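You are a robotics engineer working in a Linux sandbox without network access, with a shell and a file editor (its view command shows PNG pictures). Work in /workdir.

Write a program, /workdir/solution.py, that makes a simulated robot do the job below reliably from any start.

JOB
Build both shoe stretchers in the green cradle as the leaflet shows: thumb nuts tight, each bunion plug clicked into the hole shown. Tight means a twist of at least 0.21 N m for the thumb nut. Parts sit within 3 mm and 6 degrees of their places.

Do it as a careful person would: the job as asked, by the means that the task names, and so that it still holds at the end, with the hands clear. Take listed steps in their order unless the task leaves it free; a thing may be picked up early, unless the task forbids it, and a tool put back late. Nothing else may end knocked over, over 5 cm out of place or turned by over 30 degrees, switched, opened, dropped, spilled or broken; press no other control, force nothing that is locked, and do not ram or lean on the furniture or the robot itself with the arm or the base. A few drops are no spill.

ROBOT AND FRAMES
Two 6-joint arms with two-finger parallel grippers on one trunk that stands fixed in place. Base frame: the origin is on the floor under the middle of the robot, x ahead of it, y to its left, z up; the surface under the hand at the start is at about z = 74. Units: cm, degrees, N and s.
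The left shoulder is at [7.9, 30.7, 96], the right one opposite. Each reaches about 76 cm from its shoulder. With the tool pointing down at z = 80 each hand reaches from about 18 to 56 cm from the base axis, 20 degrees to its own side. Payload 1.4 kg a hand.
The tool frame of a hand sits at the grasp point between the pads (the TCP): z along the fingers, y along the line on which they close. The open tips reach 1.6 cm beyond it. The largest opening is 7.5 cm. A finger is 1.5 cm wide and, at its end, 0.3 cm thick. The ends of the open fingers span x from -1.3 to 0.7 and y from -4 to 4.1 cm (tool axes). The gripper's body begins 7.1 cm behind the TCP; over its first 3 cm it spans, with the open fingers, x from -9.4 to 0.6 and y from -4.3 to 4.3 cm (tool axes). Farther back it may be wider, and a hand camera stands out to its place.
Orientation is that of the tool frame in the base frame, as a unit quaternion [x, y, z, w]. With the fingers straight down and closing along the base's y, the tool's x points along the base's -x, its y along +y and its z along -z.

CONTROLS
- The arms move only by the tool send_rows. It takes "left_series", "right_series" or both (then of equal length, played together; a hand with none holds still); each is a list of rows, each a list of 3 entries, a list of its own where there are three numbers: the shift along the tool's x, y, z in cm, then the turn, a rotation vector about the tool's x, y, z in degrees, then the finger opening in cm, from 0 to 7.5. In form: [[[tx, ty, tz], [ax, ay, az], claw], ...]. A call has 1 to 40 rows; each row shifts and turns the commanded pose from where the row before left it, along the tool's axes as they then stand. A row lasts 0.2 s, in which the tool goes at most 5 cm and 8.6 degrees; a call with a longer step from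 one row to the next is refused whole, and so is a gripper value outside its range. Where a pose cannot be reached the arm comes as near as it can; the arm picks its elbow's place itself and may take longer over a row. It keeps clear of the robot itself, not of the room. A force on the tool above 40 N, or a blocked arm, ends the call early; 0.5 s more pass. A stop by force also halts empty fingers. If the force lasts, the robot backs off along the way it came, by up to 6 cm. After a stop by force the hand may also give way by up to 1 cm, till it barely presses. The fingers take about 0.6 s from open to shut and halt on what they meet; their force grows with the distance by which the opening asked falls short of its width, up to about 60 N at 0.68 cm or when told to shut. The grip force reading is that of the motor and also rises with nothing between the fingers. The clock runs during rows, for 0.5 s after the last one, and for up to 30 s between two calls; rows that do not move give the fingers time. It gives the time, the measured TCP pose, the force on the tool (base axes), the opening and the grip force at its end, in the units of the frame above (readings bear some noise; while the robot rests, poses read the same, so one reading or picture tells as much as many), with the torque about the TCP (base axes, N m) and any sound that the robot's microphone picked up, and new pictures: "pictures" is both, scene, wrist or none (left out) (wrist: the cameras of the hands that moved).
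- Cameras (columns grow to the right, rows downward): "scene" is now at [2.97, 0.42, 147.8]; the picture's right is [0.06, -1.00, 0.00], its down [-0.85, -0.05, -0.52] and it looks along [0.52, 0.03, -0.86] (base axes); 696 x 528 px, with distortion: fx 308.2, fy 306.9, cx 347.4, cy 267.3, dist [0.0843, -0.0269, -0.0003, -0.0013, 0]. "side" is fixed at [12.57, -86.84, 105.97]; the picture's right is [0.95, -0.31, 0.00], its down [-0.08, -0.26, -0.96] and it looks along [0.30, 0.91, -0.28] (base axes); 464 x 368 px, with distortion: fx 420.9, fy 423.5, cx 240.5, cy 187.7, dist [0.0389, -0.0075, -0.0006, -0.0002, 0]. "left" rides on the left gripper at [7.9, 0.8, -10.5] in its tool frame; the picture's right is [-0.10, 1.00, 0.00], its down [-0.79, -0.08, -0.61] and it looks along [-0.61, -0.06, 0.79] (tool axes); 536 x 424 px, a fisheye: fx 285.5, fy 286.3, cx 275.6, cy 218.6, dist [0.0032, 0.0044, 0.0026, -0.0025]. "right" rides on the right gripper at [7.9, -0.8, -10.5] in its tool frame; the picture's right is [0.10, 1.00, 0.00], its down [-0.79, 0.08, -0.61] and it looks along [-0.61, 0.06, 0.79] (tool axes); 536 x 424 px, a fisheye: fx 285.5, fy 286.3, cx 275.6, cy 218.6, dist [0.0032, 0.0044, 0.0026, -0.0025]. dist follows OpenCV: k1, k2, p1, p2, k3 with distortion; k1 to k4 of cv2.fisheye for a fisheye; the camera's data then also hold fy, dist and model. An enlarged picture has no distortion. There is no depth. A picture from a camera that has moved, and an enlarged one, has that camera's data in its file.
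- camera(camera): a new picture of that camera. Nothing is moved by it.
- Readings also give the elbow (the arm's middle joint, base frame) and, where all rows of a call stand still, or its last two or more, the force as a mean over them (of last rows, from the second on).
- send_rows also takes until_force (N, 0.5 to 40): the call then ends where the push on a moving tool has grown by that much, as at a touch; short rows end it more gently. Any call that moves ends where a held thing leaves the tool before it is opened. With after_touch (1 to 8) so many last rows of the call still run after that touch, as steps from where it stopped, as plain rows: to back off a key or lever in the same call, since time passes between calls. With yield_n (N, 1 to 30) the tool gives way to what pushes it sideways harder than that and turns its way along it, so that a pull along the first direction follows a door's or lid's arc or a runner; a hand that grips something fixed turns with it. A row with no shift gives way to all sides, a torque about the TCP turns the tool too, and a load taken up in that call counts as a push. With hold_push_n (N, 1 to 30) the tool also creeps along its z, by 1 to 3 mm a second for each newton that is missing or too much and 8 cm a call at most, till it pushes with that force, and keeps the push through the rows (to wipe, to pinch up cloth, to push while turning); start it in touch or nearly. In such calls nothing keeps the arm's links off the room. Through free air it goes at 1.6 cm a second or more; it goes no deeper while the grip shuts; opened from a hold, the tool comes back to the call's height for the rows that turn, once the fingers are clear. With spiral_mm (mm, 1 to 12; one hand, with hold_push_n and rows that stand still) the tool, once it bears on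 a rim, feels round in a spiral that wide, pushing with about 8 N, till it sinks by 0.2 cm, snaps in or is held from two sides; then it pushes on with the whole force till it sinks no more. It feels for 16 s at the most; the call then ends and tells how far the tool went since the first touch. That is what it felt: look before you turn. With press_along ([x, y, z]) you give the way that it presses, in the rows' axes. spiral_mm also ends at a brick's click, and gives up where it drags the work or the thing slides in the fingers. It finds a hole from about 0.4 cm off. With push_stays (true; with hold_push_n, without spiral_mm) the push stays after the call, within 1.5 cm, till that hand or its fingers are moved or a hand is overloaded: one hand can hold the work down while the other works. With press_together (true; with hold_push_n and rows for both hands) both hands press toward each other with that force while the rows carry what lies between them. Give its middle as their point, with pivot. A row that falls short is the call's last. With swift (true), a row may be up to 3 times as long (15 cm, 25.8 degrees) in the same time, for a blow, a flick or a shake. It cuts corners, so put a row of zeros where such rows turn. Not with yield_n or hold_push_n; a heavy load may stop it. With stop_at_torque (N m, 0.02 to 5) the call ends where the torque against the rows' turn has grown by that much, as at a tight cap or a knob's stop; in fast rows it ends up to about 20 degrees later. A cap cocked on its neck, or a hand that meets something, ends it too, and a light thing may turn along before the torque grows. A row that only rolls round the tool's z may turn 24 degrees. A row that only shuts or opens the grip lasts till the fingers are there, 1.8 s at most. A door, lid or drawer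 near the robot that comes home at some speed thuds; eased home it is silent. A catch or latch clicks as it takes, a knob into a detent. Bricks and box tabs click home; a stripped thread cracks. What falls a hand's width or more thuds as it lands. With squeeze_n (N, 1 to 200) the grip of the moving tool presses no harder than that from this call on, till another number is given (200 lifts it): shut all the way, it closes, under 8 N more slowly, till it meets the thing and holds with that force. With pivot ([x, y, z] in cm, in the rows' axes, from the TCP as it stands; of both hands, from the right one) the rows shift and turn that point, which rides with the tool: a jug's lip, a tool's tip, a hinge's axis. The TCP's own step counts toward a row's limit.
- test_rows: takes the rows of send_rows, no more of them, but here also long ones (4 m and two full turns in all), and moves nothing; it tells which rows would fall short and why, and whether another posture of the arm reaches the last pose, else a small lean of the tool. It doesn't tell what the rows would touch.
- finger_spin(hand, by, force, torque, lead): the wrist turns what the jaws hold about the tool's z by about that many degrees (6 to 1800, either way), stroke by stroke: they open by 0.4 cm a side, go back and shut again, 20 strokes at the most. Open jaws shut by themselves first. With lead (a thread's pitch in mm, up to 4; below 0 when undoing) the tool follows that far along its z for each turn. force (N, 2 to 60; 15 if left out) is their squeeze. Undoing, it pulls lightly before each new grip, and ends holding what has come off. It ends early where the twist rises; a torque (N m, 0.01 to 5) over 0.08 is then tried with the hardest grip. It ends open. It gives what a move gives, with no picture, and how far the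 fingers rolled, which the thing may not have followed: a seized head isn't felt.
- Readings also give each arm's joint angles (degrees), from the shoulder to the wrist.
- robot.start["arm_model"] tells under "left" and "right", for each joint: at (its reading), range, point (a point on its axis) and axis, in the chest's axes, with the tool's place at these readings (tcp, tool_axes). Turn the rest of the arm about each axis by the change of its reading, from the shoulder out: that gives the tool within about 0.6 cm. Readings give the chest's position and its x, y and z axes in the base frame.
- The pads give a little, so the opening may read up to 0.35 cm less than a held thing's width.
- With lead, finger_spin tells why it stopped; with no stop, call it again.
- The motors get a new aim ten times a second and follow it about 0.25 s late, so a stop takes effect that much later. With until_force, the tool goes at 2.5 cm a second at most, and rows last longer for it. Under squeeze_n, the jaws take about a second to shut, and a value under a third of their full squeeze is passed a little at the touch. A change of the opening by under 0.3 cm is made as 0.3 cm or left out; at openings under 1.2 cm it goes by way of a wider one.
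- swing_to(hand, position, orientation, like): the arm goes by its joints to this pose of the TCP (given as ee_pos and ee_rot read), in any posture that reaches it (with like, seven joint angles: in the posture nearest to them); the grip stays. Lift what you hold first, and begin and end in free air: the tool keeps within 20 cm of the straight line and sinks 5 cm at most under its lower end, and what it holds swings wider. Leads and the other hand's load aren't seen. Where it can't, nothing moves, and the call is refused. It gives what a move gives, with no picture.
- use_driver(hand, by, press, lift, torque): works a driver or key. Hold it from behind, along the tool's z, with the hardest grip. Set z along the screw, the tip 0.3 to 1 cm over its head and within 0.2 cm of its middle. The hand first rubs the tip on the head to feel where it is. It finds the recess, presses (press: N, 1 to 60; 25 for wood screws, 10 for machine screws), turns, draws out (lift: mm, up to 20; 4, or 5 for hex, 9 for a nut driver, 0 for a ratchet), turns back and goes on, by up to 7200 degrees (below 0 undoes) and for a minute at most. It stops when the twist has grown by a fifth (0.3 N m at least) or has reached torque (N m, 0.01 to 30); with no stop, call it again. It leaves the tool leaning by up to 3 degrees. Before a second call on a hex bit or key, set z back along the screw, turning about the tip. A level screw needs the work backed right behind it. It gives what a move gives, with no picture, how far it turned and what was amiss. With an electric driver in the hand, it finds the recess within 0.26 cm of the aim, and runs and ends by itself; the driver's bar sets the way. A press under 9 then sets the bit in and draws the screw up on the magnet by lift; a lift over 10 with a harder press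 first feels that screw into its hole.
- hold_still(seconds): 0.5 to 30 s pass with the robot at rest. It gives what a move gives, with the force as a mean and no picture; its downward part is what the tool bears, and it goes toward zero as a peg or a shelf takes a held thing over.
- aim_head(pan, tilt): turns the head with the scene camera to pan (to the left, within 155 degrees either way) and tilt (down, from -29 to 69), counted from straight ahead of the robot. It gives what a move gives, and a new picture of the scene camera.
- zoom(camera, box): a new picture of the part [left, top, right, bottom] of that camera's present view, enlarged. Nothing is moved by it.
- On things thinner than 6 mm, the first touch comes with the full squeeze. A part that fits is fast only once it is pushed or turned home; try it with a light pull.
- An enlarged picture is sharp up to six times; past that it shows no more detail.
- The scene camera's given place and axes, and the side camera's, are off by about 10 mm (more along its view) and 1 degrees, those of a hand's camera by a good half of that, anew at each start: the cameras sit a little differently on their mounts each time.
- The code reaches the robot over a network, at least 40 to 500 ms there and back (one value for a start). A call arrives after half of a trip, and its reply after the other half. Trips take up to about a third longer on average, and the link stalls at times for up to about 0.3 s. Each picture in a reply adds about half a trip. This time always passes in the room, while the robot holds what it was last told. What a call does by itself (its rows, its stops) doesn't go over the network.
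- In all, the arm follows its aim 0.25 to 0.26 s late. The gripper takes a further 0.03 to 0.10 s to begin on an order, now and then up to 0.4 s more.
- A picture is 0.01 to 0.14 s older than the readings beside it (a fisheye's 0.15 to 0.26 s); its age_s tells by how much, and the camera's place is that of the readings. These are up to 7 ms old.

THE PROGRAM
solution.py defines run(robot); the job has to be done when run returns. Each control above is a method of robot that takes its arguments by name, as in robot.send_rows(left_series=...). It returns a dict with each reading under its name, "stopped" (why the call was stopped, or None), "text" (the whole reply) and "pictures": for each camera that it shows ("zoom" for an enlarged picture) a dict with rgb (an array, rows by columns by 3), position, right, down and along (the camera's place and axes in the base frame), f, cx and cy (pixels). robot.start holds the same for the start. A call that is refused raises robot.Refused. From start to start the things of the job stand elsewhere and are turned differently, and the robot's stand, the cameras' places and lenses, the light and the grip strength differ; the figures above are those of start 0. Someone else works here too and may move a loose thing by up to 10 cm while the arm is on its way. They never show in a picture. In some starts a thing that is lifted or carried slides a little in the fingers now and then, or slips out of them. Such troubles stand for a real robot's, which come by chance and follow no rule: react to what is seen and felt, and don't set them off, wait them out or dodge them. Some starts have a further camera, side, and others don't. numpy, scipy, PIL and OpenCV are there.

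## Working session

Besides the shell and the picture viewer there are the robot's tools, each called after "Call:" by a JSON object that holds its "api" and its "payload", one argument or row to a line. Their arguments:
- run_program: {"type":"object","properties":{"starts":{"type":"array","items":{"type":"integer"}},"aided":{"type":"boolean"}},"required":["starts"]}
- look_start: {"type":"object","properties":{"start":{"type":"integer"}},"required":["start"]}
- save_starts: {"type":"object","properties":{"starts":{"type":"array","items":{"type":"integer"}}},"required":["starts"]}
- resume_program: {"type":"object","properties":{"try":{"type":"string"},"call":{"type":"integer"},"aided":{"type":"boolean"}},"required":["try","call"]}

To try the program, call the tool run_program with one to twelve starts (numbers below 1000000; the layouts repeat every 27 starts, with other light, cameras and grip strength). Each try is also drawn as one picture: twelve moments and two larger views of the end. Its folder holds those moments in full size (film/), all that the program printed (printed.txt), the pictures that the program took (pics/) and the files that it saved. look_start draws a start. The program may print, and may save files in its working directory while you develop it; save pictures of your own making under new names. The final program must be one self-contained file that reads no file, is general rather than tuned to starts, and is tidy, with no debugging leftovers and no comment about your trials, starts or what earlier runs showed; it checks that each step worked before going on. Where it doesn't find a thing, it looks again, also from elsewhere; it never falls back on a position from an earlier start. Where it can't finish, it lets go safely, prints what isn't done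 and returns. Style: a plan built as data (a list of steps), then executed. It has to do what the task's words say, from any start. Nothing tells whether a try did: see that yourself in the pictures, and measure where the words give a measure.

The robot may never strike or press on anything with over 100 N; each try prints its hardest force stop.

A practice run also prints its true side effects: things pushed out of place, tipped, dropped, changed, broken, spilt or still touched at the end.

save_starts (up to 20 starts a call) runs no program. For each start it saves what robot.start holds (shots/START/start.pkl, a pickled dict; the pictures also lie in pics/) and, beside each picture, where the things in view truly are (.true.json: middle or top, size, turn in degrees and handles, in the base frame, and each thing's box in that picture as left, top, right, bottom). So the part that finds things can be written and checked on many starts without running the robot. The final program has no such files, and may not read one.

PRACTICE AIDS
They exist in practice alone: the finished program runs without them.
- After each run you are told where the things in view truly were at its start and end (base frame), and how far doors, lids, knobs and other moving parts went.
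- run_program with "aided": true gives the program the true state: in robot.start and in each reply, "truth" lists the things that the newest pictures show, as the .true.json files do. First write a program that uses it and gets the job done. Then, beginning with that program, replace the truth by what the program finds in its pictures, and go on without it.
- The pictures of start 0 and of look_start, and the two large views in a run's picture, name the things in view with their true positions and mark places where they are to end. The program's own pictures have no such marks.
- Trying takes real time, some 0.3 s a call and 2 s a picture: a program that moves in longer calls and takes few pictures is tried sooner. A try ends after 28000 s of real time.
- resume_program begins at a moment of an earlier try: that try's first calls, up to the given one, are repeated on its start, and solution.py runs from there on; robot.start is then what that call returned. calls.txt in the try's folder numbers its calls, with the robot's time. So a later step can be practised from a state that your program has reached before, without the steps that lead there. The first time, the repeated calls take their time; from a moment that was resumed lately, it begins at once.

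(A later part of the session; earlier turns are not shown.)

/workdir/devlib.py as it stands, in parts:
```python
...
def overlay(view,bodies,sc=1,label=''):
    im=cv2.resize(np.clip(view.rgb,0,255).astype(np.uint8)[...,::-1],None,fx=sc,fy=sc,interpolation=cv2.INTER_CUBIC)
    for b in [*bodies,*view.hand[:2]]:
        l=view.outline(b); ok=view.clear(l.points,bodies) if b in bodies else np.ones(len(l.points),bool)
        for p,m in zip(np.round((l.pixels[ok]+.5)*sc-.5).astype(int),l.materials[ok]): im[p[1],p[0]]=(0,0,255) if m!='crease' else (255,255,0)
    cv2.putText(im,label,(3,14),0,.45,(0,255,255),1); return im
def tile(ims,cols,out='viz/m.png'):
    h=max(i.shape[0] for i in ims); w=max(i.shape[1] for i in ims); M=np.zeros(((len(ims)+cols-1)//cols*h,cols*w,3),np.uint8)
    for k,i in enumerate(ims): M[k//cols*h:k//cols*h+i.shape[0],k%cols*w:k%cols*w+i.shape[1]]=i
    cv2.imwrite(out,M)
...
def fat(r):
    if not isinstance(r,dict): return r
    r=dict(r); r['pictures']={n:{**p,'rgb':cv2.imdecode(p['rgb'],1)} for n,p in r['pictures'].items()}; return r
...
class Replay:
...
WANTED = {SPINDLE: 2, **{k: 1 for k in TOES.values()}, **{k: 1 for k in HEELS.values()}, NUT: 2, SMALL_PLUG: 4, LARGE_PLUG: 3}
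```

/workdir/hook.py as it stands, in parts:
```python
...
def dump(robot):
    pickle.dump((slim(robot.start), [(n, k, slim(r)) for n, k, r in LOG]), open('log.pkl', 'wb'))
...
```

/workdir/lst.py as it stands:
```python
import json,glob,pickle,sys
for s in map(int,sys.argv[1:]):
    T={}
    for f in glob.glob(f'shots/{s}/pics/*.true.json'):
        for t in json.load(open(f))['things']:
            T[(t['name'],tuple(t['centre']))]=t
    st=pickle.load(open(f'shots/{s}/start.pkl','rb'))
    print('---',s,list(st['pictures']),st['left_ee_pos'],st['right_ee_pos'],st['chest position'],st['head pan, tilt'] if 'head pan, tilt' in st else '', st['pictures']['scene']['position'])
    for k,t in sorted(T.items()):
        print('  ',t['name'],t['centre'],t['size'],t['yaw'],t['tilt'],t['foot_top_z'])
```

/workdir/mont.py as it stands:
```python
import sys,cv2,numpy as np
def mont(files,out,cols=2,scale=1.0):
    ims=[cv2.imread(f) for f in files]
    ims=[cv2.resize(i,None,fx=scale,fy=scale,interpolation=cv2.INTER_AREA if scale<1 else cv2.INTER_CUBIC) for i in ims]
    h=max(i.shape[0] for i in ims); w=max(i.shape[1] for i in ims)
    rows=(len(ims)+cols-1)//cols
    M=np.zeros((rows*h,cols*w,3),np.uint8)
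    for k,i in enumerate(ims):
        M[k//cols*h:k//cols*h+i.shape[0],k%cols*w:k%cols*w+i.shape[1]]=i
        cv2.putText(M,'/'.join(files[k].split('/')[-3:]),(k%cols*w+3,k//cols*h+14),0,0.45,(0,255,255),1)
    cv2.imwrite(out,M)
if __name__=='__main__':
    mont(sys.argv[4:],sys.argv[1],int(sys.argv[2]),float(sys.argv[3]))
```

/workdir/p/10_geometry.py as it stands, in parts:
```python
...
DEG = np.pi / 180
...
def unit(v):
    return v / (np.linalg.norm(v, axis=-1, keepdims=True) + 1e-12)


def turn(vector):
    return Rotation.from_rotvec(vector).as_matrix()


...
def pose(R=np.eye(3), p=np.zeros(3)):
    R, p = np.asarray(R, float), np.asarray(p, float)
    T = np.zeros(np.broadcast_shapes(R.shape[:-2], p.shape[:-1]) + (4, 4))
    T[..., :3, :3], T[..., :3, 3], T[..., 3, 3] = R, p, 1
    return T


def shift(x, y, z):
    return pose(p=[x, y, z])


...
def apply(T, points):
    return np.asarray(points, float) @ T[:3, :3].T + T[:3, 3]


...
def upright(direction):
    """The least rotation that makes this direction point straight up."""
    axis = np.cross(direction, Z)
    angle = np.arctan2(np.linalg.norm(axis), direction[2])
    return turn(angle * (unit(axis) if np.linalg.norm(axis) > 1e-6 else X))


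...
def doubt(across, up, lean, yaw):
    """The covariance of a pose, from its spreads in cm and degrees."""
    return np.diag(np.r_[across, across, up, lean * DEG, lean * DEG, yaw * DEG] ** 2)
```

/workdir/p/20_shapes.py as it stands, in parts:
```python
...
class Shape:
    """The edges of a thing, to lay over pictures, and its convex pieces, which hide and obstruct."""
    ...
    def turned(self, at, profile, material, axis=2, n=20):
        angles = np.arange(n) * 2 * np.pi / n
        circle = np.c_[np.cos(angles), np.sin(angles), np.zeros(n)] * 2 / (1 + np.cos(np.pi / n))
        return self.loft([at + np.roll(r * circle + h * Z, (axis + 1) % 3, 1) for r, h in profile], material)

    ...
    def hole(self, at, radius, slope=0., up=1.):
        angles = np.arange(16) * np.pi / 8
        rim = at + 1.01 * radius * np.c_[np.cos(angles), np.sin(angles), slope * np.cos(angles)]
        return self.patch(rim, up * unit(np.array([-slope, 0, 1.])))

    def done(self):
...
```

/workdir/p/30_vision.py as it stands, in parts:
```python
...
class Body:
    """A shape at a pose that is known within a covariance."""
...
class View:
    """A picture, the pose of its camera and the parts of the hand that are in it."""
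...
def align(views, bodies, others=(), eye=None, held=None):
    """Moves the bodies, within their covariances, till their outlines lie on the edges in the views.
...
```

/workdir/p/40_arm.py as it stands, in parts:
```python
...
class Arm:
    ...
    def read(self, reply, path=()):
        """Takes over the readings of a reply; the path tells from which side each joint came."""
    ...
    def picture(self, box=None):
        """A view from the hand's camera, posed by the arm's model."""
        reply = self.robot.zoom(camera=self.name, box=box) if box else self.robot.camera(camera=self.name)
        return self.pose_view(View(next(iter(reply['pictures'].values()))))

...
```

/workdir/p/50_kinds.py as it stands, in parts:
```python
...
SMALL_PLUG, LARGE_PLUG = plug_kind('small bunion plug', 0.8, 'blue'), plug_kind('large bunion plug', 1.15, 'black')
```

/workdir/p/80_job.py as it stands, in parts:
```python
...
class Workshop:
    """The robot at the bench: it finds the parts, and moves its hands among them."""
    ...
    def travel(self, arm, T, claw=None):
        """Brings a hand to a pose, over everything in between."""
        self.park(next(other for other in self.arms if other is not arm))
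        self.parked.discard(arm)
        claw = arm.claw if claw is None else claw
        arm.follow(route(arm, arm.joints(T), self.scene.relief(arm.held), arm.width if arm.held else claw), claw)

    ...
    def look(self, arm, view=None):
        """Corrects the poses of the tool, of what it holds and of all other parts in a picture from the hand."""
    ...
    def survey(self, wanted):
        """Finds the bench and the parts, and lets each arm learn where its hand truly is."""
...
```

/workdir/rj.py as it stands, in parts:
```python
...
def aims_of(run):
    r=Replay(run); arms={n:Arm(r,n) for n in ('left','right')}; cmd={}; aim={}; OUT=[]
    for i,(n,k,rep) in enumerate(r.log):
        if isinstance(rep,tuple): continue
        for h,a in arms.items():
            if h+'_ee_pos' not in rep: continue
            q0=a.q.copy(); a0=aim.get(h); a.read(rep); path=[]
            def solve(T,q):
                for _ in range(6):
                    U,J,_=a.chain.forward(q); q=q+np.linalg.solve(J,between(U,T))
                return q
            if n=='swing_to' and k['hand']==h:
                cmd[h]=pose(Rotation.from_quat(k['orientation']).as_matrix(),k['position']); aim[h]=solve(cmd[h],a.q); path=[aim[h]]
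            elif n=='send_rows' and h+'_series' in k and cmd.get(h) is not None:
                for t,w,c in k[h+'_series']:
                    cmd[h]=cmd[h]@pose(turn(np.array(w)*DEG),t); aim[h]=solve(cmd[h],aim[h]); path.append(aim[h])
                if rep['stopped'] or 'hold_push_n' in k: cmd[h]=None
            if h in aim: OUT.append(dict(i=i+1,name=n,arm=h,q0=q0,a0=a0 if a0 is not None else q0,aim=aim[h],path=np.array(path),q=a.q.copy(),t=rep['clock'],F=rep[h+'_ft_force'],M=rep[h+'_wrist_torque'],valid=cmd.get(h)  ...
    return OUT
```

```bash
cd /workdir; cat runs/012*/dev.txt; python - <<'EOF'
exec(open('/workdir/rj.py').read())
O=[o for o in aims_of(12) if len(o['path']) and o['name']=='send_rows']
marks=[int(l[1:l.index(']')]) for l in open(glob.glob('runs/012*/dev.txt')[0]) if 'left' in l[:12] or 'right' in l[:13]]
for m in marks:
    S=[o for o in O if m<o['i']<=m+48]
    A,B=S[0::2],S[1::2]
    print('block',m,S[0]['arm'],(S[0]['q']/DEG).round(0))
    for par,name in ((0,'ramp'),(1,'step')):
        print('  ',name,'still motion rms',np.sqrt(np.mean([((b['q']-b['q0'])/DEG)**2 for b in B[par::2]],0)))
    way=np.array([np.sign(a['aim']-a['q0']) for a in A]); lag=np.array([(b['aim']-b['q'])/DEG for b in B]); mv=np.array([(b['q']-a['q0'])/DEG for a,b in zip(A,B)])
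    fit=[np.polyfit(way[:,j],lag[:,j],1) for j in range(6)]
    print('   fr',np.array([f[0] for f in fit]),'bias',np.array([f[1] for f in fit]),'res',np.array([np.std(lag[:,j]-np.polyval(fit[j],way[:,j])) for j in range(6)]))
EOF
```

```text
[6] left 80 [ 0.6 12.  14. ] [14.89 27.7  93.73 29.22 87.18 -4.45]
[55] left 60 [ 6.2 12.  14. ] [12.81 39.64 73.98 36.38 86.41 -6.23]
[104] left 45 [ 9.4 12.  14. ] [12.5  48.36 58.98 42.48 86.28 -7.01]
[153] left 35 [11.2 12.  14. ] [11.42 54.68 47.82 48.13 85.99 -7.31]
[202] left 27 [12.2 12.  14. ] [11.4  60.07 38.51 52.32 85.82 -7.35]
[225] stopped send_rows stopped in row 1 (left hand): the force on the tool passed its limit at 40 N (the readings are from after the stop); the commanded pose is now the measured one
[241] stopped send_rows stopped in row 1 (left hand): the force on the tool passed its limit at 40 N (the readings are from after the stop); the commanded pose is now the measured one
[252] right 70 [-11.6 -12.   14. ] [35.39 32.01 83.77 54.38 92.33 15.3 ]
[301] right 40 [ -3.6 -12.   14. ] [29.55 48.83 55.29 65.98 91.36  9.68]
[350] right 30 [ -1.8 -12.   14. ] [29.23 55.31 43.66 71.37 91.65  8.73]
block 6 left [14.00 28.00 94.00 30.00 87.00 -5.00]
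   ramp still motion rms [ 0.01  0.02  0.03  0.03  0.02  0.02]
   step still motion rms [ 0.05  0.03  0.08  0.03  0.04  0.05]
   fr [ 0.20  0.74  0.41  0.32  0.34  0.32] bias [ 0.04 -0.13  0.07 -0.11  0.04 -0.00] res [ 0.09  0.14  0.16  0.19  0.14  0.12]
block 55 left [13.00 40.00 74.00 36.00 86.00 -6.00]
   ramp still motion rms [ 0.02  0.02  0.06  0.02  0.03  0.02]
   step still motion rms [ 0.01  0.03  0.11  0.03  0.03  0.04]
   fr [ 0.20  0.70  0.43  0.32  0.28  0.29] bias [ 0.01 -0.16  0.16 -0.03  0.08  0.04] res [ 0.08  0.15  0.28  0.18  0.11  0.10]
block 104 left [12.00 48.00 58.00 43.00 86.00 -7.00]
   ramp still motion rms [ 0.04  0.02  0.02  0.01  0.02  0.01]
   step still motion rms [ 0.02  0.05  0.05  0.11  0.06  0.04]
   fr [ 0.25  0.73  0.21  0.20  0.31  0.30] bias [ 0.01 -0.17  0.22 -0.18  0.02 -0.01] res [ 0.08  0.17  0.32  0.24  0.14  0.09]
block 153 left [12.00 55.00 48.00 49.00 86.00 -7.00]
   ramp still motion rms [ 0.03  0.05  0.21  0.08  0.08  0.03]
   step still motion rms [ 0.03  0.04  0.16  0.06  0.04  0.03]
   fr [ 0.24  0.60  0.18  0.16  0.34  0.28] bias [-0.04 -0.27  0.70 -0.40  0.02 -0.06] res [ 0.08  0.35  0.64  0.36  0.16  0.12]
block 202 left [12.00 59.00 37.00 53.00 85.00 -8.00]
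   ramp still motion rms [ 0.19  0.49  0.41  0.60  0.24  0.14]
   step still motion rms [ 0.22  0.76  0.71  0.39  0.17  0.18]
   fr [ 0.17  0.35  0.30  0.09  0.16  0.18] bias [ 0.01 -0.47  0.70 -0.57  0.09  0.04] res [ 0.15  0.65  1.07  0.62  0.30  0.29]
block 252 right [ 35.00  33.00  83.00  55.00  92.00  16.00]
   ramp still motion rms [ 0.03  0.03  0.03  0.02  0.02  0.03]
   step still motion rms [ 0.05  0.03  0.05  0.07  0.03  0.02]
   fr [ 0.17  0.67  0.41  0.25  0.30  0.29] bias [ 0.28 -0.31  0.04  0.08  0.04  0.08] res [ 0.08  0.15  0.17  0.16  0.12  0.12]
block 301 right [ 30.00  49.00  54.00  65.00  91.00  10.00]
   ramp still motion rms [ 0.01  0.01  0.02  0.02  0.02  0.03]
   step still motion rms [ 0.04  0.03  0.11  0.08  0.05  0.02]
   fr [ 0.20  0.74  0.30  0.25  0.30  0.31] bias [ 0.26 -0.29 -0.06  0.22  0.05 -0.04] res [ 0.07  0.19  0.26  0.24  0.11  0.10]
block 350 right [ 29.00  56.00  43.00  70.00  91.00   9.00]
   ramp still motion rms [ 0.01  0.04  0.08  0.11  0.03  0.00]
   step still motion rms [ 0.04  0.03  0.03  0.03  0.03  0.02]
   fr [ 0.19  0.64  0.03  0.25  0.29  0.35] bias [ 0.28 -0.06 -0.54  0.42  0.03 -0.01] res [ 0.07  0.19  0.41  0.26  0.11  0.12]
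```

```bash
cd /workdir; python - <<'EOF'
exec(open('/workdir/rj.py').read())
O=[o for o in aims_of(12) if len(o['path']) and o['name']=='send_rows']
for m in (6,55,104,153,252,301):
    S=[o for o in O if m<o['i']<=m+48]
    A,B=S[0::2],S[1::2]
    way=np.array([np.sign(a['aim']-a['q0']) for a in A]); lag=np.array([(b['aim']-b['q'])/DEG for b in B]); mv=np.array([(b['q']-a['q0'])/DEG for a,b in zip(A,B)]); c=np.array([(a['aim']-a['q0'])/DEG for a in A])
    Xm=np.c_[way,np.ones(len(A))]
    K=np.linalg.lstsq(Xm,lag,rcond=None)[0]; print('block',m,'res',(lag-Xm@K).std(0)*np.sqrt(24/17)); print(K.T[1:4])
    if m in (6,252):
        for j in (0,2,3):
            o=np.argsort(c[:,j]); print(' j',j+1,'cmd',c[o,j]); print('     mv ',mv[o,j]); print('     ramp',(o%2==0)*1.)
EOF
```

```text
block 6 res [ 0.09  0.14  0.16  0.18  0.16  0.13]
[[-0.01  0.72  0.07  0.01  0.01  0.02 -0.16]
 [ 0.02 -0.02  0.42 -0.02 -0.06 -0.01  0.09]
 [-0.02  0.10  0.01  0.29  0.02 -0.05 -0.13]]
 j 1 cmd [-0.71 -0.69 -0.62 -0.61 -0.48 -0.45 -0.38 -0.38 -0.35 -0.35 -0.32 -0.31 -0.25 -0.20  0.41  0.43  0.47  0.53  0.54  0.57  0.60  0.72  0.76  0.79]
     mv  [-0.40 -0.42 -0.41 -0.41 -0.36 -0.35 -0.29 -0.23 -0.08 -0.10 -0.27 -0.33 -0.14  0.03  0.28  0.32  0.23  0.34  0.27  0.27  0.50  0.43  0.39  0.42]
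     ramp [ 1.00  1.00  0.00  0.00  0.00  0.00  1.00  0.00  0.00  1.00  1.00  0.00  1.00  1.00  0.00  1.00  0.00  1.00  1.00  0.00  0.00  0.00  1.00  1.00]
 j 3 cmd [-1.06 -1.04 -1.02 -0.90 -0.90 -0.89 -0.82 -0.64 -0.64  0.57  0.64  0.68  0.71  0.72  0.72  0.79  0.80  0.82  0.86  0.88  0.88  0.98  0.99  1.05]
     mv  [-0.76 -0.84 -0.78 -0.80 -0.46 -0.64 -0.20 -0.21 -0.17 -0.10  0.16  0.46  0.37 -0.03  0.52  0.20  0.51  0.38  0.28  0.38  0.38  0.56  0.29  0.52]
     ramp [ 0.00  1.00  0.00  1.00  1.00  1.00  0.00  1.00  0.00  0.00  0.00  1.00  1.00  0.00  0.00  0.00  0.00  1.00  0.00  0.00  1.00  1.00  1.00  1.00]
 j 4 cmd [-1.05 -1.04 -1.03 -0.98 -0.98 -0.97 -0.95 -0.91 -0.71 -0.63  0.46  0.47  0.54  0.55  0.59  0.59  0.61  0.61  0.66  0.74  0.75  0.80  0.83  0.83]
     mv  [-0.81 -0.39 -0.29 -0.50 -0.31 -0.67 -0.42 -0.71 -0.13 -0.66  0.53  0.13  0.31  0.48  0.47  0.52  0.33  0.52  0.35  0.29  0.34  0.50  0.62  0.66]
     ramp [ 1.00  1.00  1.00  1.00  0.00  1.00  0.00  1.00  1.00  1.00  0.00  1.00  0.00  0.00  0.00  0.00  0.00  0.00  1.00  0.00  0.00  1.00  0.00  1.00]
block 55 res [ 0.08  0.15  0.30  0.21  0.12  0.09]
[[ 0.02  0.68 -0.01  0.08 -0.05 -0.05 -0.13]
 [-0.02 -0.01  0.43 -0.11  0.05  0.08  0.11]
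 [ 0.02  0.04  0.02  0.31 -0.03 -0.03 -0.06]]
block 104 res [ 0.09  0.16  0.30  0.21  0.16  0.10]
[[-0.03  0.76 -0.04  0.00 -0.01 -0.09 -0.17]
 [ 0.10 -0.17  0.24 -0.03 -0.03 -0.07  0.23]
 [-0.03  0.09  0.11  0.15 -0.05  0.05 -0.20]]
block 153 res [ 0.08  0.41  0.54  0.32  0.17  0.09]
[[-0.04  0.62  0.08 -0.05  0.05  0.03 -0.26]
 [-0.00 -0.36  0.11 -0.10 -0.21 -0.30  0.81]
 [-0.03  0.21  0.04  0.16  0.14  0.10 -0.41]]
block 252 res [ 0.09  0.17  0.18  0.18  0.12  0.14]
[[ 0.01  0.67  0.03 -0.03  0.01 -0.03 -0.28]
 [ 0.01  0.05  0.42 -0.03 -0.05 -0.01  0.08]
 [ 0.00  0.02  0.03  0.24  0.04  0.01  0.09]]
 j 1 cmd [-0.67 -0.66 -0.58 -0.57 -0.55 -0.46 -0.43 -0.40 -0.35 -0.31  0.41  0.41  0.43  0.47  0.63  0.64  0.66  0.71  0.72  0.73  0.75  0.77  0.81  0.82]
     mv  [-0.73 -0.80 -0.68 -0.63 -0.70 -0.58 -0.70 -0.56 -0.32 -0.48  0.13  0.02  0.09  0.11  0.23  0.16  0.22  0.25  0.22  0.17  0.14  0.31  0.30  0.36]
     ramp [ 1.00  1.00  1.00  1.00  1.00  0.00  1.00  0.00  1.00  1.00  0.00  0.00  1.00  0.00  0.00  1.00  0.00  0.00  0.00  0.00  1.00  0.00  0.00  1.00]
 j 3 cmd [-1.01 -0.94 -0.91 -0.91 -0.90 -0.90 -0.85 -0.85 -0.83 -0.76 -0.76 -0.71 -0.70 -0.68 -0.62 -0.55 -0.49 -0.49  0.70  0.80  0.83  0.92  0.96  1.10]
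     mv  [-0.81 -0.67 -0.35 -0.37 -0.76 -0.57 -0.29 -0.49 -0.51 -0.52 -0.08 -0.39 -0.40 -0.16 -0.10 -0.18 -0.22 -0.30  0.61  0.48  0.36  0.23  0.52  0.41]
     ramp [ 1.00  1.00  0.00  0.00  0.00  1.00  1.00  0.00  1.00  1.00  0.00  0.00  1.00  0.00  0.00  0.00  1.00  1.00  0.00  1.00  0.00  0.00  1.00  1.00]
 j 4 cmd [-0.99 -0.87 -0.74 -0.66 -0.66 -0.58  0.40  0.41  0.45  0.48  0.49  0.53  0.58  0.60  0.61  0.63  0.69  0.71  0.74  0.78  0.81  0.82  0.82  0.85]
     mv  [-0.87 -0.60 -0.58 -0.37 -0.71 -0.36  0.27  0.21  0.21  0.39  0.05  0.30  0.06  0.29  0.44  0.58  0.38  0.35  0.02  0.34  0.39  0.60  0.22  0.40]
     ramp [ 1.00  0.00  0.00  1.00  1.00  0.00  1.00  0.00  1.00  1.00  0.00  1.00  1.00  1.00  1.00  0.00  1.00  0.00  0.00  1.00  0.00  0.00  0.00  0.00]
block 301 res [ 0.07  0.20  0.28  0.21  0.12  0.11]
[[ 0.03  0.74  0.04  0.04  0.02 -0.08 -0.25]
 [-0.02 -0.13  0.31  0.01 -0.01  0.06 -0.01]
 [ 0.07  0.15  0.04  0.23  0.01 -0.12  0.17]]
```

```bash
cd /workdir; python mont.py viz/m.png 2 1 runs/010_start0/v/0097.png runs/010_start0/v/0105.png runs/010_start0/v/0067.png runs/010_start0/v/0136.png; grep -v "look " runs/010_start0/dev.txt | sed -n '151,220p' | cut -c1-200 | grep -E "plan|entered|down|pressed|final|width"
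```

```text
[248] entered [ 0.1  -0.14  3.13 -0.29 -0.15 -0.14] ([], '', [9.8, 2.8, -0.3])
[250] pressed True [ 0.24 -0.15  1.68 -0.65 -1.63  0.22] (['stopped in row 10 (right hand): it sank and bears again, or is held from two sides; the commanded pose is now the measured one'], '', [-0.1,
[255] final [ 0.08 -0.15  0.05  0.2   0.36 -1.98] right cedar to [ 8.72 -8.81  3.86] tilt   5.7 yaw   -1.0 m 0.19 n 197
[255] plan beech heel block left True lean 0.042406710704747476 [0.8 0.  2.1] 0.1
[262] width 5.36 5.39 ([], '', [-2.7, 0.4, 3.9])
[264] in hand [-0.01  0.01  0.02  0.36  0.19 -0.06] vs plan [ 0.01 -0.07  0.04  0.34  0.59 -0.1 ] 5.36
[274] entered [ 0.02  0.17  3.61 -0.12  0.52  0.58] ([], '', [-0.5, 0.0, 1.2])
[276] down [-0.04  0.06  0.21  0.07  0.01 -0.  ] ([], '', [0.7, 0.0, 3.3])
[277] pressed False [-0.03  0.05 -0.02  0.04 -0.01 -0.26] ([], '', [-2.1, 1.0, 11.8])
[282] final [ 0.02  0.04  0.15 -0.12 -0.22 -0.24] beech heel blo [-9.14  6.22  4.92] tilt   0.6 yaw   -0.2 m 0.78 n 166
[282] plan cedar heel block right True lean 0.2562933534162012 [0.05 0.15 2.55] 0.1
[289] width 6.12 6.3 ([], '', [0.9, 0.7, 2.3])
[291] in hand [ 0.02 -0.02  0.02 -0.63 -0.06 -0.56] vs plan [ 0.09  0.13 -0.21 -1.19 -0.43 -1.01] 6.12
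[301] entered [ 0.11  0.09  4.28  0.22 -0.47 -0.04] ([], '', [1.8, 3.9, 6.0])
[303] pressed True [ 0.01  0.07  4.1   1.65 -1.6   0.01] ([], '', [3.0, 2.8, 9.5])
[308] final [ 0.   -0.08 -0.01  0.38  0.32 -0.27] cedar heel blo [-9.31 -6.55  4.99] tilt   5.7 yaw    0.6 m 0.16 n 139
```

View /workdir/viz/m.png

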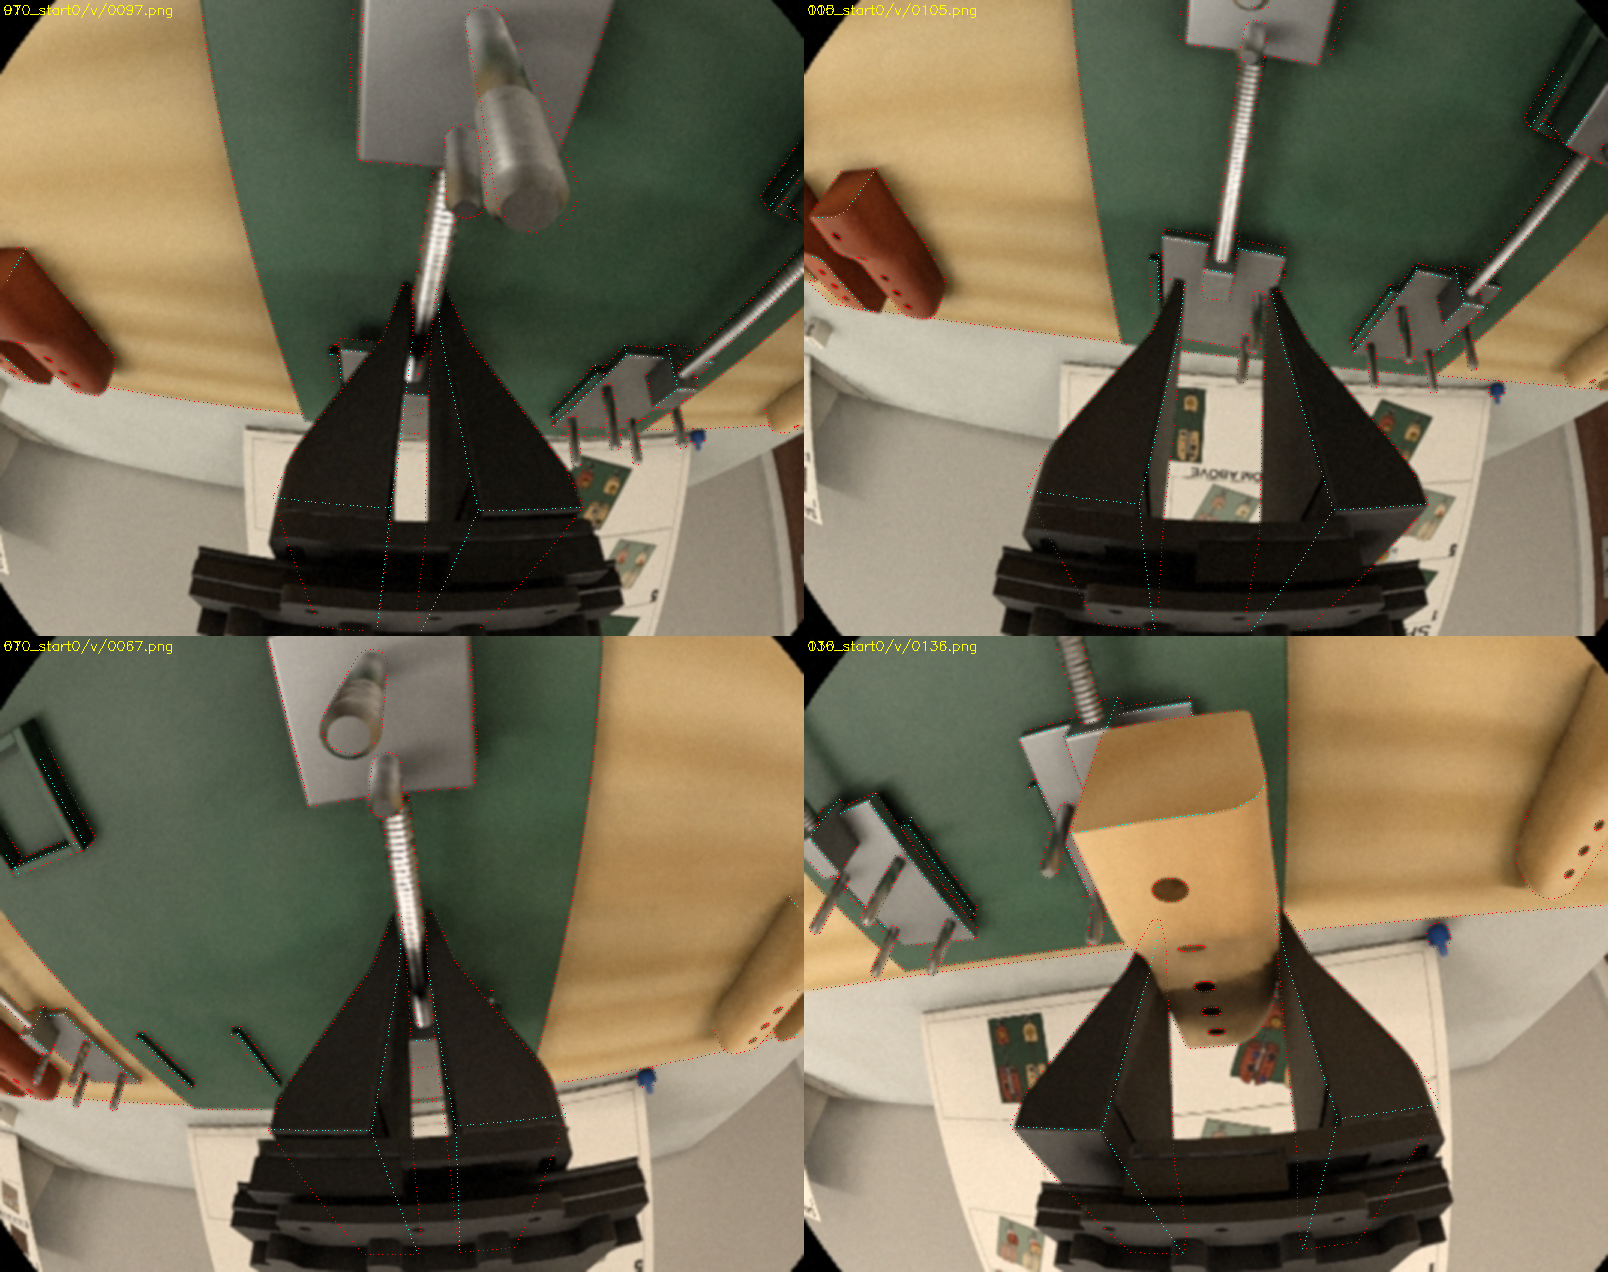

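```bash
cd /workdir; ls runs/010_start0/pics | grep zoom.png; python mont.py viz/m.png 4 0.8 $(ls runs/010_start0/pics/*zoom.png | tail -7)
```

```text
007_zoom.png
008_zoom.png
029_zoom.png
032_zoom.png
036_zoom.png
039_zoom.png
043_zoom.png
046_zoom.png
050_zoom.png
```

View /workdir/viz/m.png

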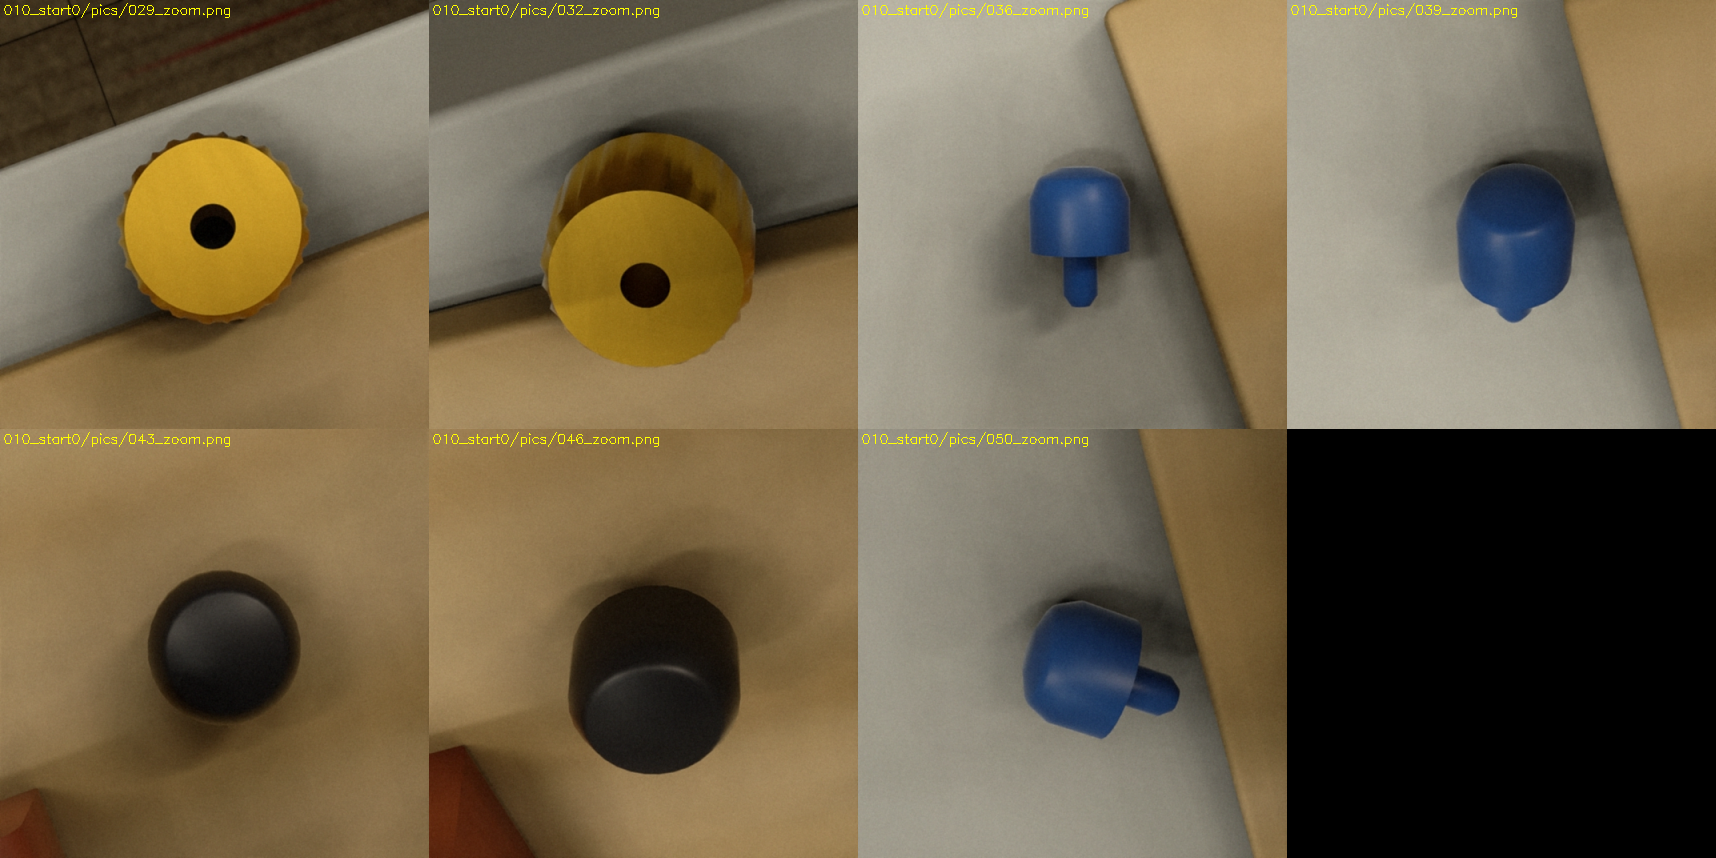

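```bash
cd /workdir; cat > t2.py <<'EOF'
exec(open('devlib.py').read())
r=Replay(10); w=Workshop(r)
views=w.survey(WANTED); R=w.arms[1]; Z_=[]
for tgt in [(-18.98, -36.4, 0.2), (-14.9, -45.4, 0), (-9.85, -26.3, 1.1), (-3.9, -45.2, 0)]:
    for lean in (-25, 30):
        tgt = np.array(tgt); Rm = turn(-25 * DEG * Z) @ turn(-lean * DEG * Y) @ np.diag([-1., 1, -1])
        T = pose(Rm, tgt + (0, 0, 6.)) @ shift(-1, 0, 0)
        try: w.travel(R, T, 7.5)
        except Trouble as e: print(e); continue
        v = w.look(R); Z_.append((v,R.picture([1,1,2,2])))
def raw(v): return dict(T=v.T,focal=v.focal,centre=v.centre,model=v.model,dist=v.dist,rgb=v.rgb)
pickle.dump([(raw(a),raw(b)) for a,b in Z_],open('zooms.pkl','wb'))
for a,b in Z_: print(b.focal,b.centre,b.model,b.rgb.shape)
p=fat(r.log[r.i-1][2])['pictures']['zoom']; print({k:v for k,v in p.items() if k!='rgb'})
p=fat(r.log[r.i-2][2])['pictures']['right']; print({k:v for k,v in p.items() if k!='rgb'})
EOF
python t2.py
```

```text
the right arm does not reach that far
[1380.2 1380.2] [252.9 433.8] None (536, 536, 3)
[1257.6 1257.6] [216.8 845.4] None (536, 536, 3)
[1367.5 1367.5] [270.9 422.1] None (536, 536, 3)
[1245.8 1245.8] [237.2 877.3] None (536, 536, 3)
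[1383.4 1383.4] [268.4 413.9] None (536, 536, 3)
[1240.6 1240.6] [227.2 886.5] None (536, 536, 3)
[1260.3 1260.3] [216.7 841. ] None (536, 536, 3)
{'position': array([ 36.32, -37.04,  86.27]), 'right': array([ 0.37,  0.93, -0.02]), 'down': array([ 0.35, -0.11,  0.93]), 'along': array([ 0.86, -0.35, -0.37]), 'f': 1260.3, 'cx': 216.7, 'cy': 841.0, 'age_s': 0.184}
{'position': array([ 36.32, -37.01,  86.26]), 'right': array([ 0.37,  0.93, -0.02]), 'down': array([ 0.35, -0.11,  0.93]), 'along': array([ 0.86, -0.35, -0.37]), 'f': 285.5, 'cx': 275.6, 'cy': 218.6, 'fy': 286.3, 'dist': array([ 0.,  0.,  0., -0.]), 'model': 'fisheye', 'age_s': 0.202}
```

```bash
cd /workdir; cat >> devlib.py <<'EOF'
def cooked(d):
    v=View.__new__(View); v.__dict__.update(d); v.hand=[]; return v
EOF
cat > t2.py <<'EOF'
exec(open('devlib.py').read())
V=[cooked(b) for a,b in pickle.load(open('zooms.pkl','rb'))]
def nut_shape():
    s = Shape(0.04).turned([0, 0, 0], [(1.3, -0.9), (1.41, -0.77), (1.41, 0.77), (1.3, 0.9)], 'brass', n=32)
    return s.hole([0, 0, 0.9], 0.32).hole([0, 0, -0.9], 0.32, up=-1.).done()
ims=[]
for shape,idx,p,up in ((nut_shape(),(0,1),(-18.98,-36.4,.2),(-.15,-.1,1)),(SMALL_PLUG.shape,(2,3),(-14.9,-45.4,-.07),(-.9,.35,0)),(LARGE_PLUG.shape,(4,5),(-9.85,-26.3,1.1),(0,0,1)),(SMALL_PLUG.shape,(6,),(-3.9,-45.2,-.07),(-.75,-.65,0))):
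    Rm=upright(unit(np.array(up,float))).T
    best=None
    for k in range(6):
        b=Body(shape,pose(Rm,p-Rm@shape.middle),None)
        for it in range(4): b.cov=doubt(.2,.2,8,8) if it<2 else doubt(.05,.05,3,3); align([V[i] for i in idx],[b])
        if best is None or b.match>best.match: best=b
    b=best; print(apply(b.T,shape.middle),b.T[:3,2],b.match)
    for i in idx: ims.append(overlay(V[i],[b],1)[120:480,90:450])
tile([cv2.resize(i,None,fx=1.2,fy=1.2) for i in ims],4)
EOF
python t2.py
```

```text
[-18.82 -36.49   0.01] [-0.22 -0.02  0.98] 0.4767567400241422
[-14.66 -45.45  -0.25] [-0.94  0.33 -0.11] 0.5763576134107288
[ -9.91 -26.27   1.14] [-0.02  0.02  1.  ] 0.606368413345414
[ -3.64 -44.99  -0.25] [-0.59 -0.8  -0.09] 0.5431327978603949
```

View /workdir/viz/m.png

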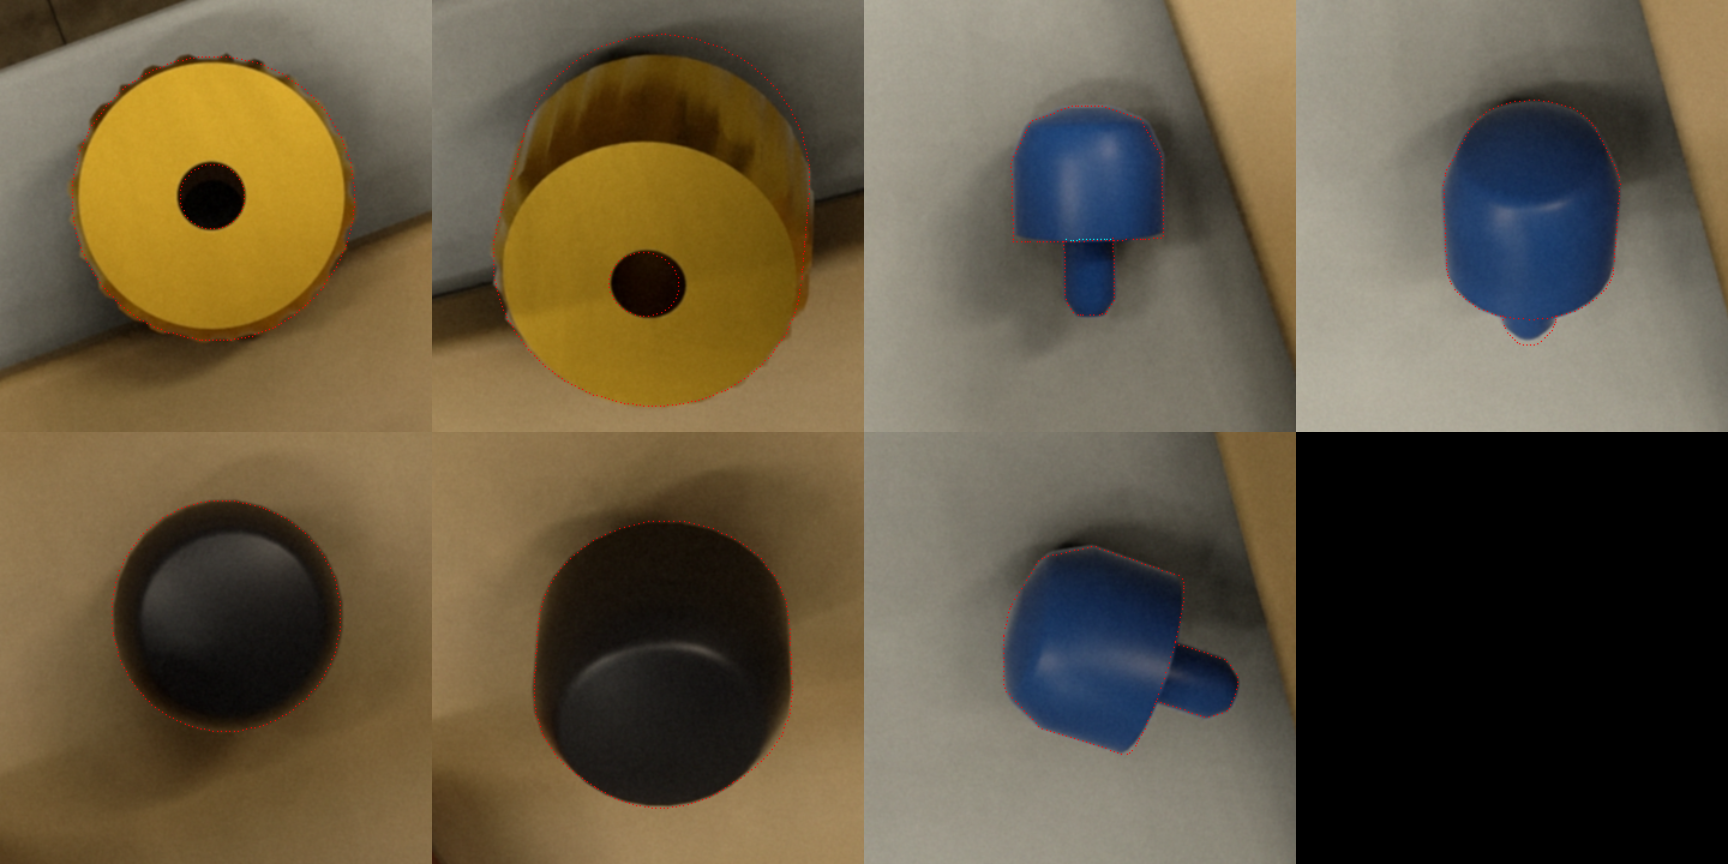

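```bash
cd /workdir; python - <<'EOF'
import cv2,numpy as np,glob
ims=[]
for f in ('029','032'):
    im=cv2.imread(f'runs/010_start0/pics/{f}_zoom.png')[140:480,110:450]
    im=(255*(im/255.)**0.6).astype(np.uint8)
    ims.append(cv2.resize(im,None,fx=2.2,fy=2.2,interpolation=cv2.INTER_CUBIC))
cv2.imwrite('viz/m.png',np.hstack(ims))
EOF
for s in $(seq 0 16); do python lst.py $s | grep -E "thumb" | awk -v s=$s '{printf "%s:%s ", s, $0} END {print ""}' | cut -c1-200; done
```

```text
0:   thumb nut [31.5, -32.1, 75.0] [2.8, 2.8, 1.8] -165.0 12 [73.8, 76.3] 0:   thumb nut [57.6, 47.8, 75.8] [2.8, 2.8, 1.8] -92.0 0 [74.9, 76.7] 
1:   thumb nut [31.6, 38.9, 75.3] [2.8, 2.8, 1.8] 51.0 48 [73.2, 77.3] 1:   thumb nut [31.7, -5.7, 75.3] [2.8, 2.8, 1.8] 137.0 52 [73.3, 77.4] 
2:   thumb nut [31.7, -16.9, 75.3] [2.8, 2.8, 1.8] -25.0 54 [73.4, 77.2] 2:   thumb nut [53.7, 59.9, 74.9] [2.8, 2.8, 1.8] -48.0 0 [74.0, 75.8] 
3:   thumb nut [23.7, -32.1, 75.8] [2.8, 2.8, 1.8] -88.0 0 [74.9, 76.7] 3:   thumb nut [33.5, 52.9, 75.8] [2.8, 2.8, 1.8] 130.0 0 [74.9, 76.7] 
4:   thumb nut [32.9, 59.4, 75.8] [2.8, 2.8, 1.8] 44.0 0 [74.9, 76.7] 4:   thumb nut [69.5, -8.5, 75.0] [2.8, 2.8, 1.8] -179.0 12 [73.9, 76.2] 
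5:   thumb nut [26.5, 41.6, 75.0] [2.8, 2.8, 1.8] -7.0 12 [73.8, 76.3] 5:   thumb nut [62.5, -26.1, 75.8] [2.8, 2.8, 1.8] -15.0 0 [74.9, 76.7] 
6:   thumb nut [35.8, -20.9, 75.8] [2.8, 2.8, 1.8] 104.0 0 [74.9, 76.7] 6:   thumb nut [57.0, 65.0, 75.4] [2.8, 2.8, 1.8] -176.0 90 [73.6, 77.1] 
7:   thumb nut [33.8, 66.9, 75.8] [2.8, 2.8, 1.8] -129.0 0 [74.9, 76.7] 7:   thumb nut [69.3, -12.5, 75.3] [2.8, 2.8, 1.8] 68.0 53 [73.2, 77.4] 
8:   thumb nut [29.8, -22.6, 75.8] [2.8, 2.8, 1.8] -89.0 0 [74.9, 76.7] 8:   thumb nut [30.9, 56.9, 75.8] [2.8, 2.8, 1.8] 81.0 0 [74.9, 76.7] 
9:   thumb nut [29.5, -17.4, 75.8] [2.8, 2.8, 1.8] -139.0 0 [74.9, 76.7] 9:   thumb nut [30.2, 44.2, 75.8] [2.8, 2.8, 1.8] 133.0 0 [74.9, 76.7] 
10:   thumb nut [35.5, -36.0, 75.8] [2.8, 2.8, 1.8] 68.0 0 [74.9, 76.7] 10:   thumb nut [50.1, 48.0, 75.8] [2.8, 2.8, 1.8] 67.0 0 [74.9, 76.7] 
11:   thumb nut [31.4, 49.6, 75.4] [2.8, 2.8, 1.8] -90.0 90 [73.6, 77.1] 11:   thumb nut [37.9, -15.4, 75.8] [2.8, 2.8, 1.8] -71.0 0 [74.9, 76.7] 
12:   thumb nut [38.6, -11.8, 75.8] [2.8, 2.8, 1.8] -1.0 0 [74.9, 76.7] 12:   thumb nut [38.8, 38.9, 75.8] [2.8, 2.8, 1.8] -16.0 0 [74.9, 76.7] 
13:   thumb nut [35.9, -17.2, 75.8] [2.8, 2.8, 1.8] 170.0 0 [74.9, 76.7] 13:   thumb nut [69.3, 44.4, 75.3] [2.8, 2.8, 1.8] -75.0 55 [73.3, 77.4] 
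14:   thumb nut [27.7, 61.5, 75.8] [2.8, 2.8, 1.8] -164.0 0 [74.9, 76.7] 14:   thumb nut [30.1, -12.5, 75.8] [2.8, 2.8, 1.8] 41.0 0 [74.9, 76.7] 
15:   thumb nut [22.8, 43.0, 75.8] [2.8, 2.8, 1.8] 26.0 0 [74.9, 76.7] 15:   thumb nut [32.0, -41.4, 74.9] [2.8, 2.8, 1.8] 30.0 0 [74.0, 75.8] 
16:   thumb nut [36.3, -17.3, 75.4] [2.8, 2.8, 1.8] -90.0 90 [73.5, 77.3] 16:   thumb nut [38.6, 45.8, 75.8] [2.8, 2.8, 1.8] 143.0 0 [74.9, 76.7] 
```

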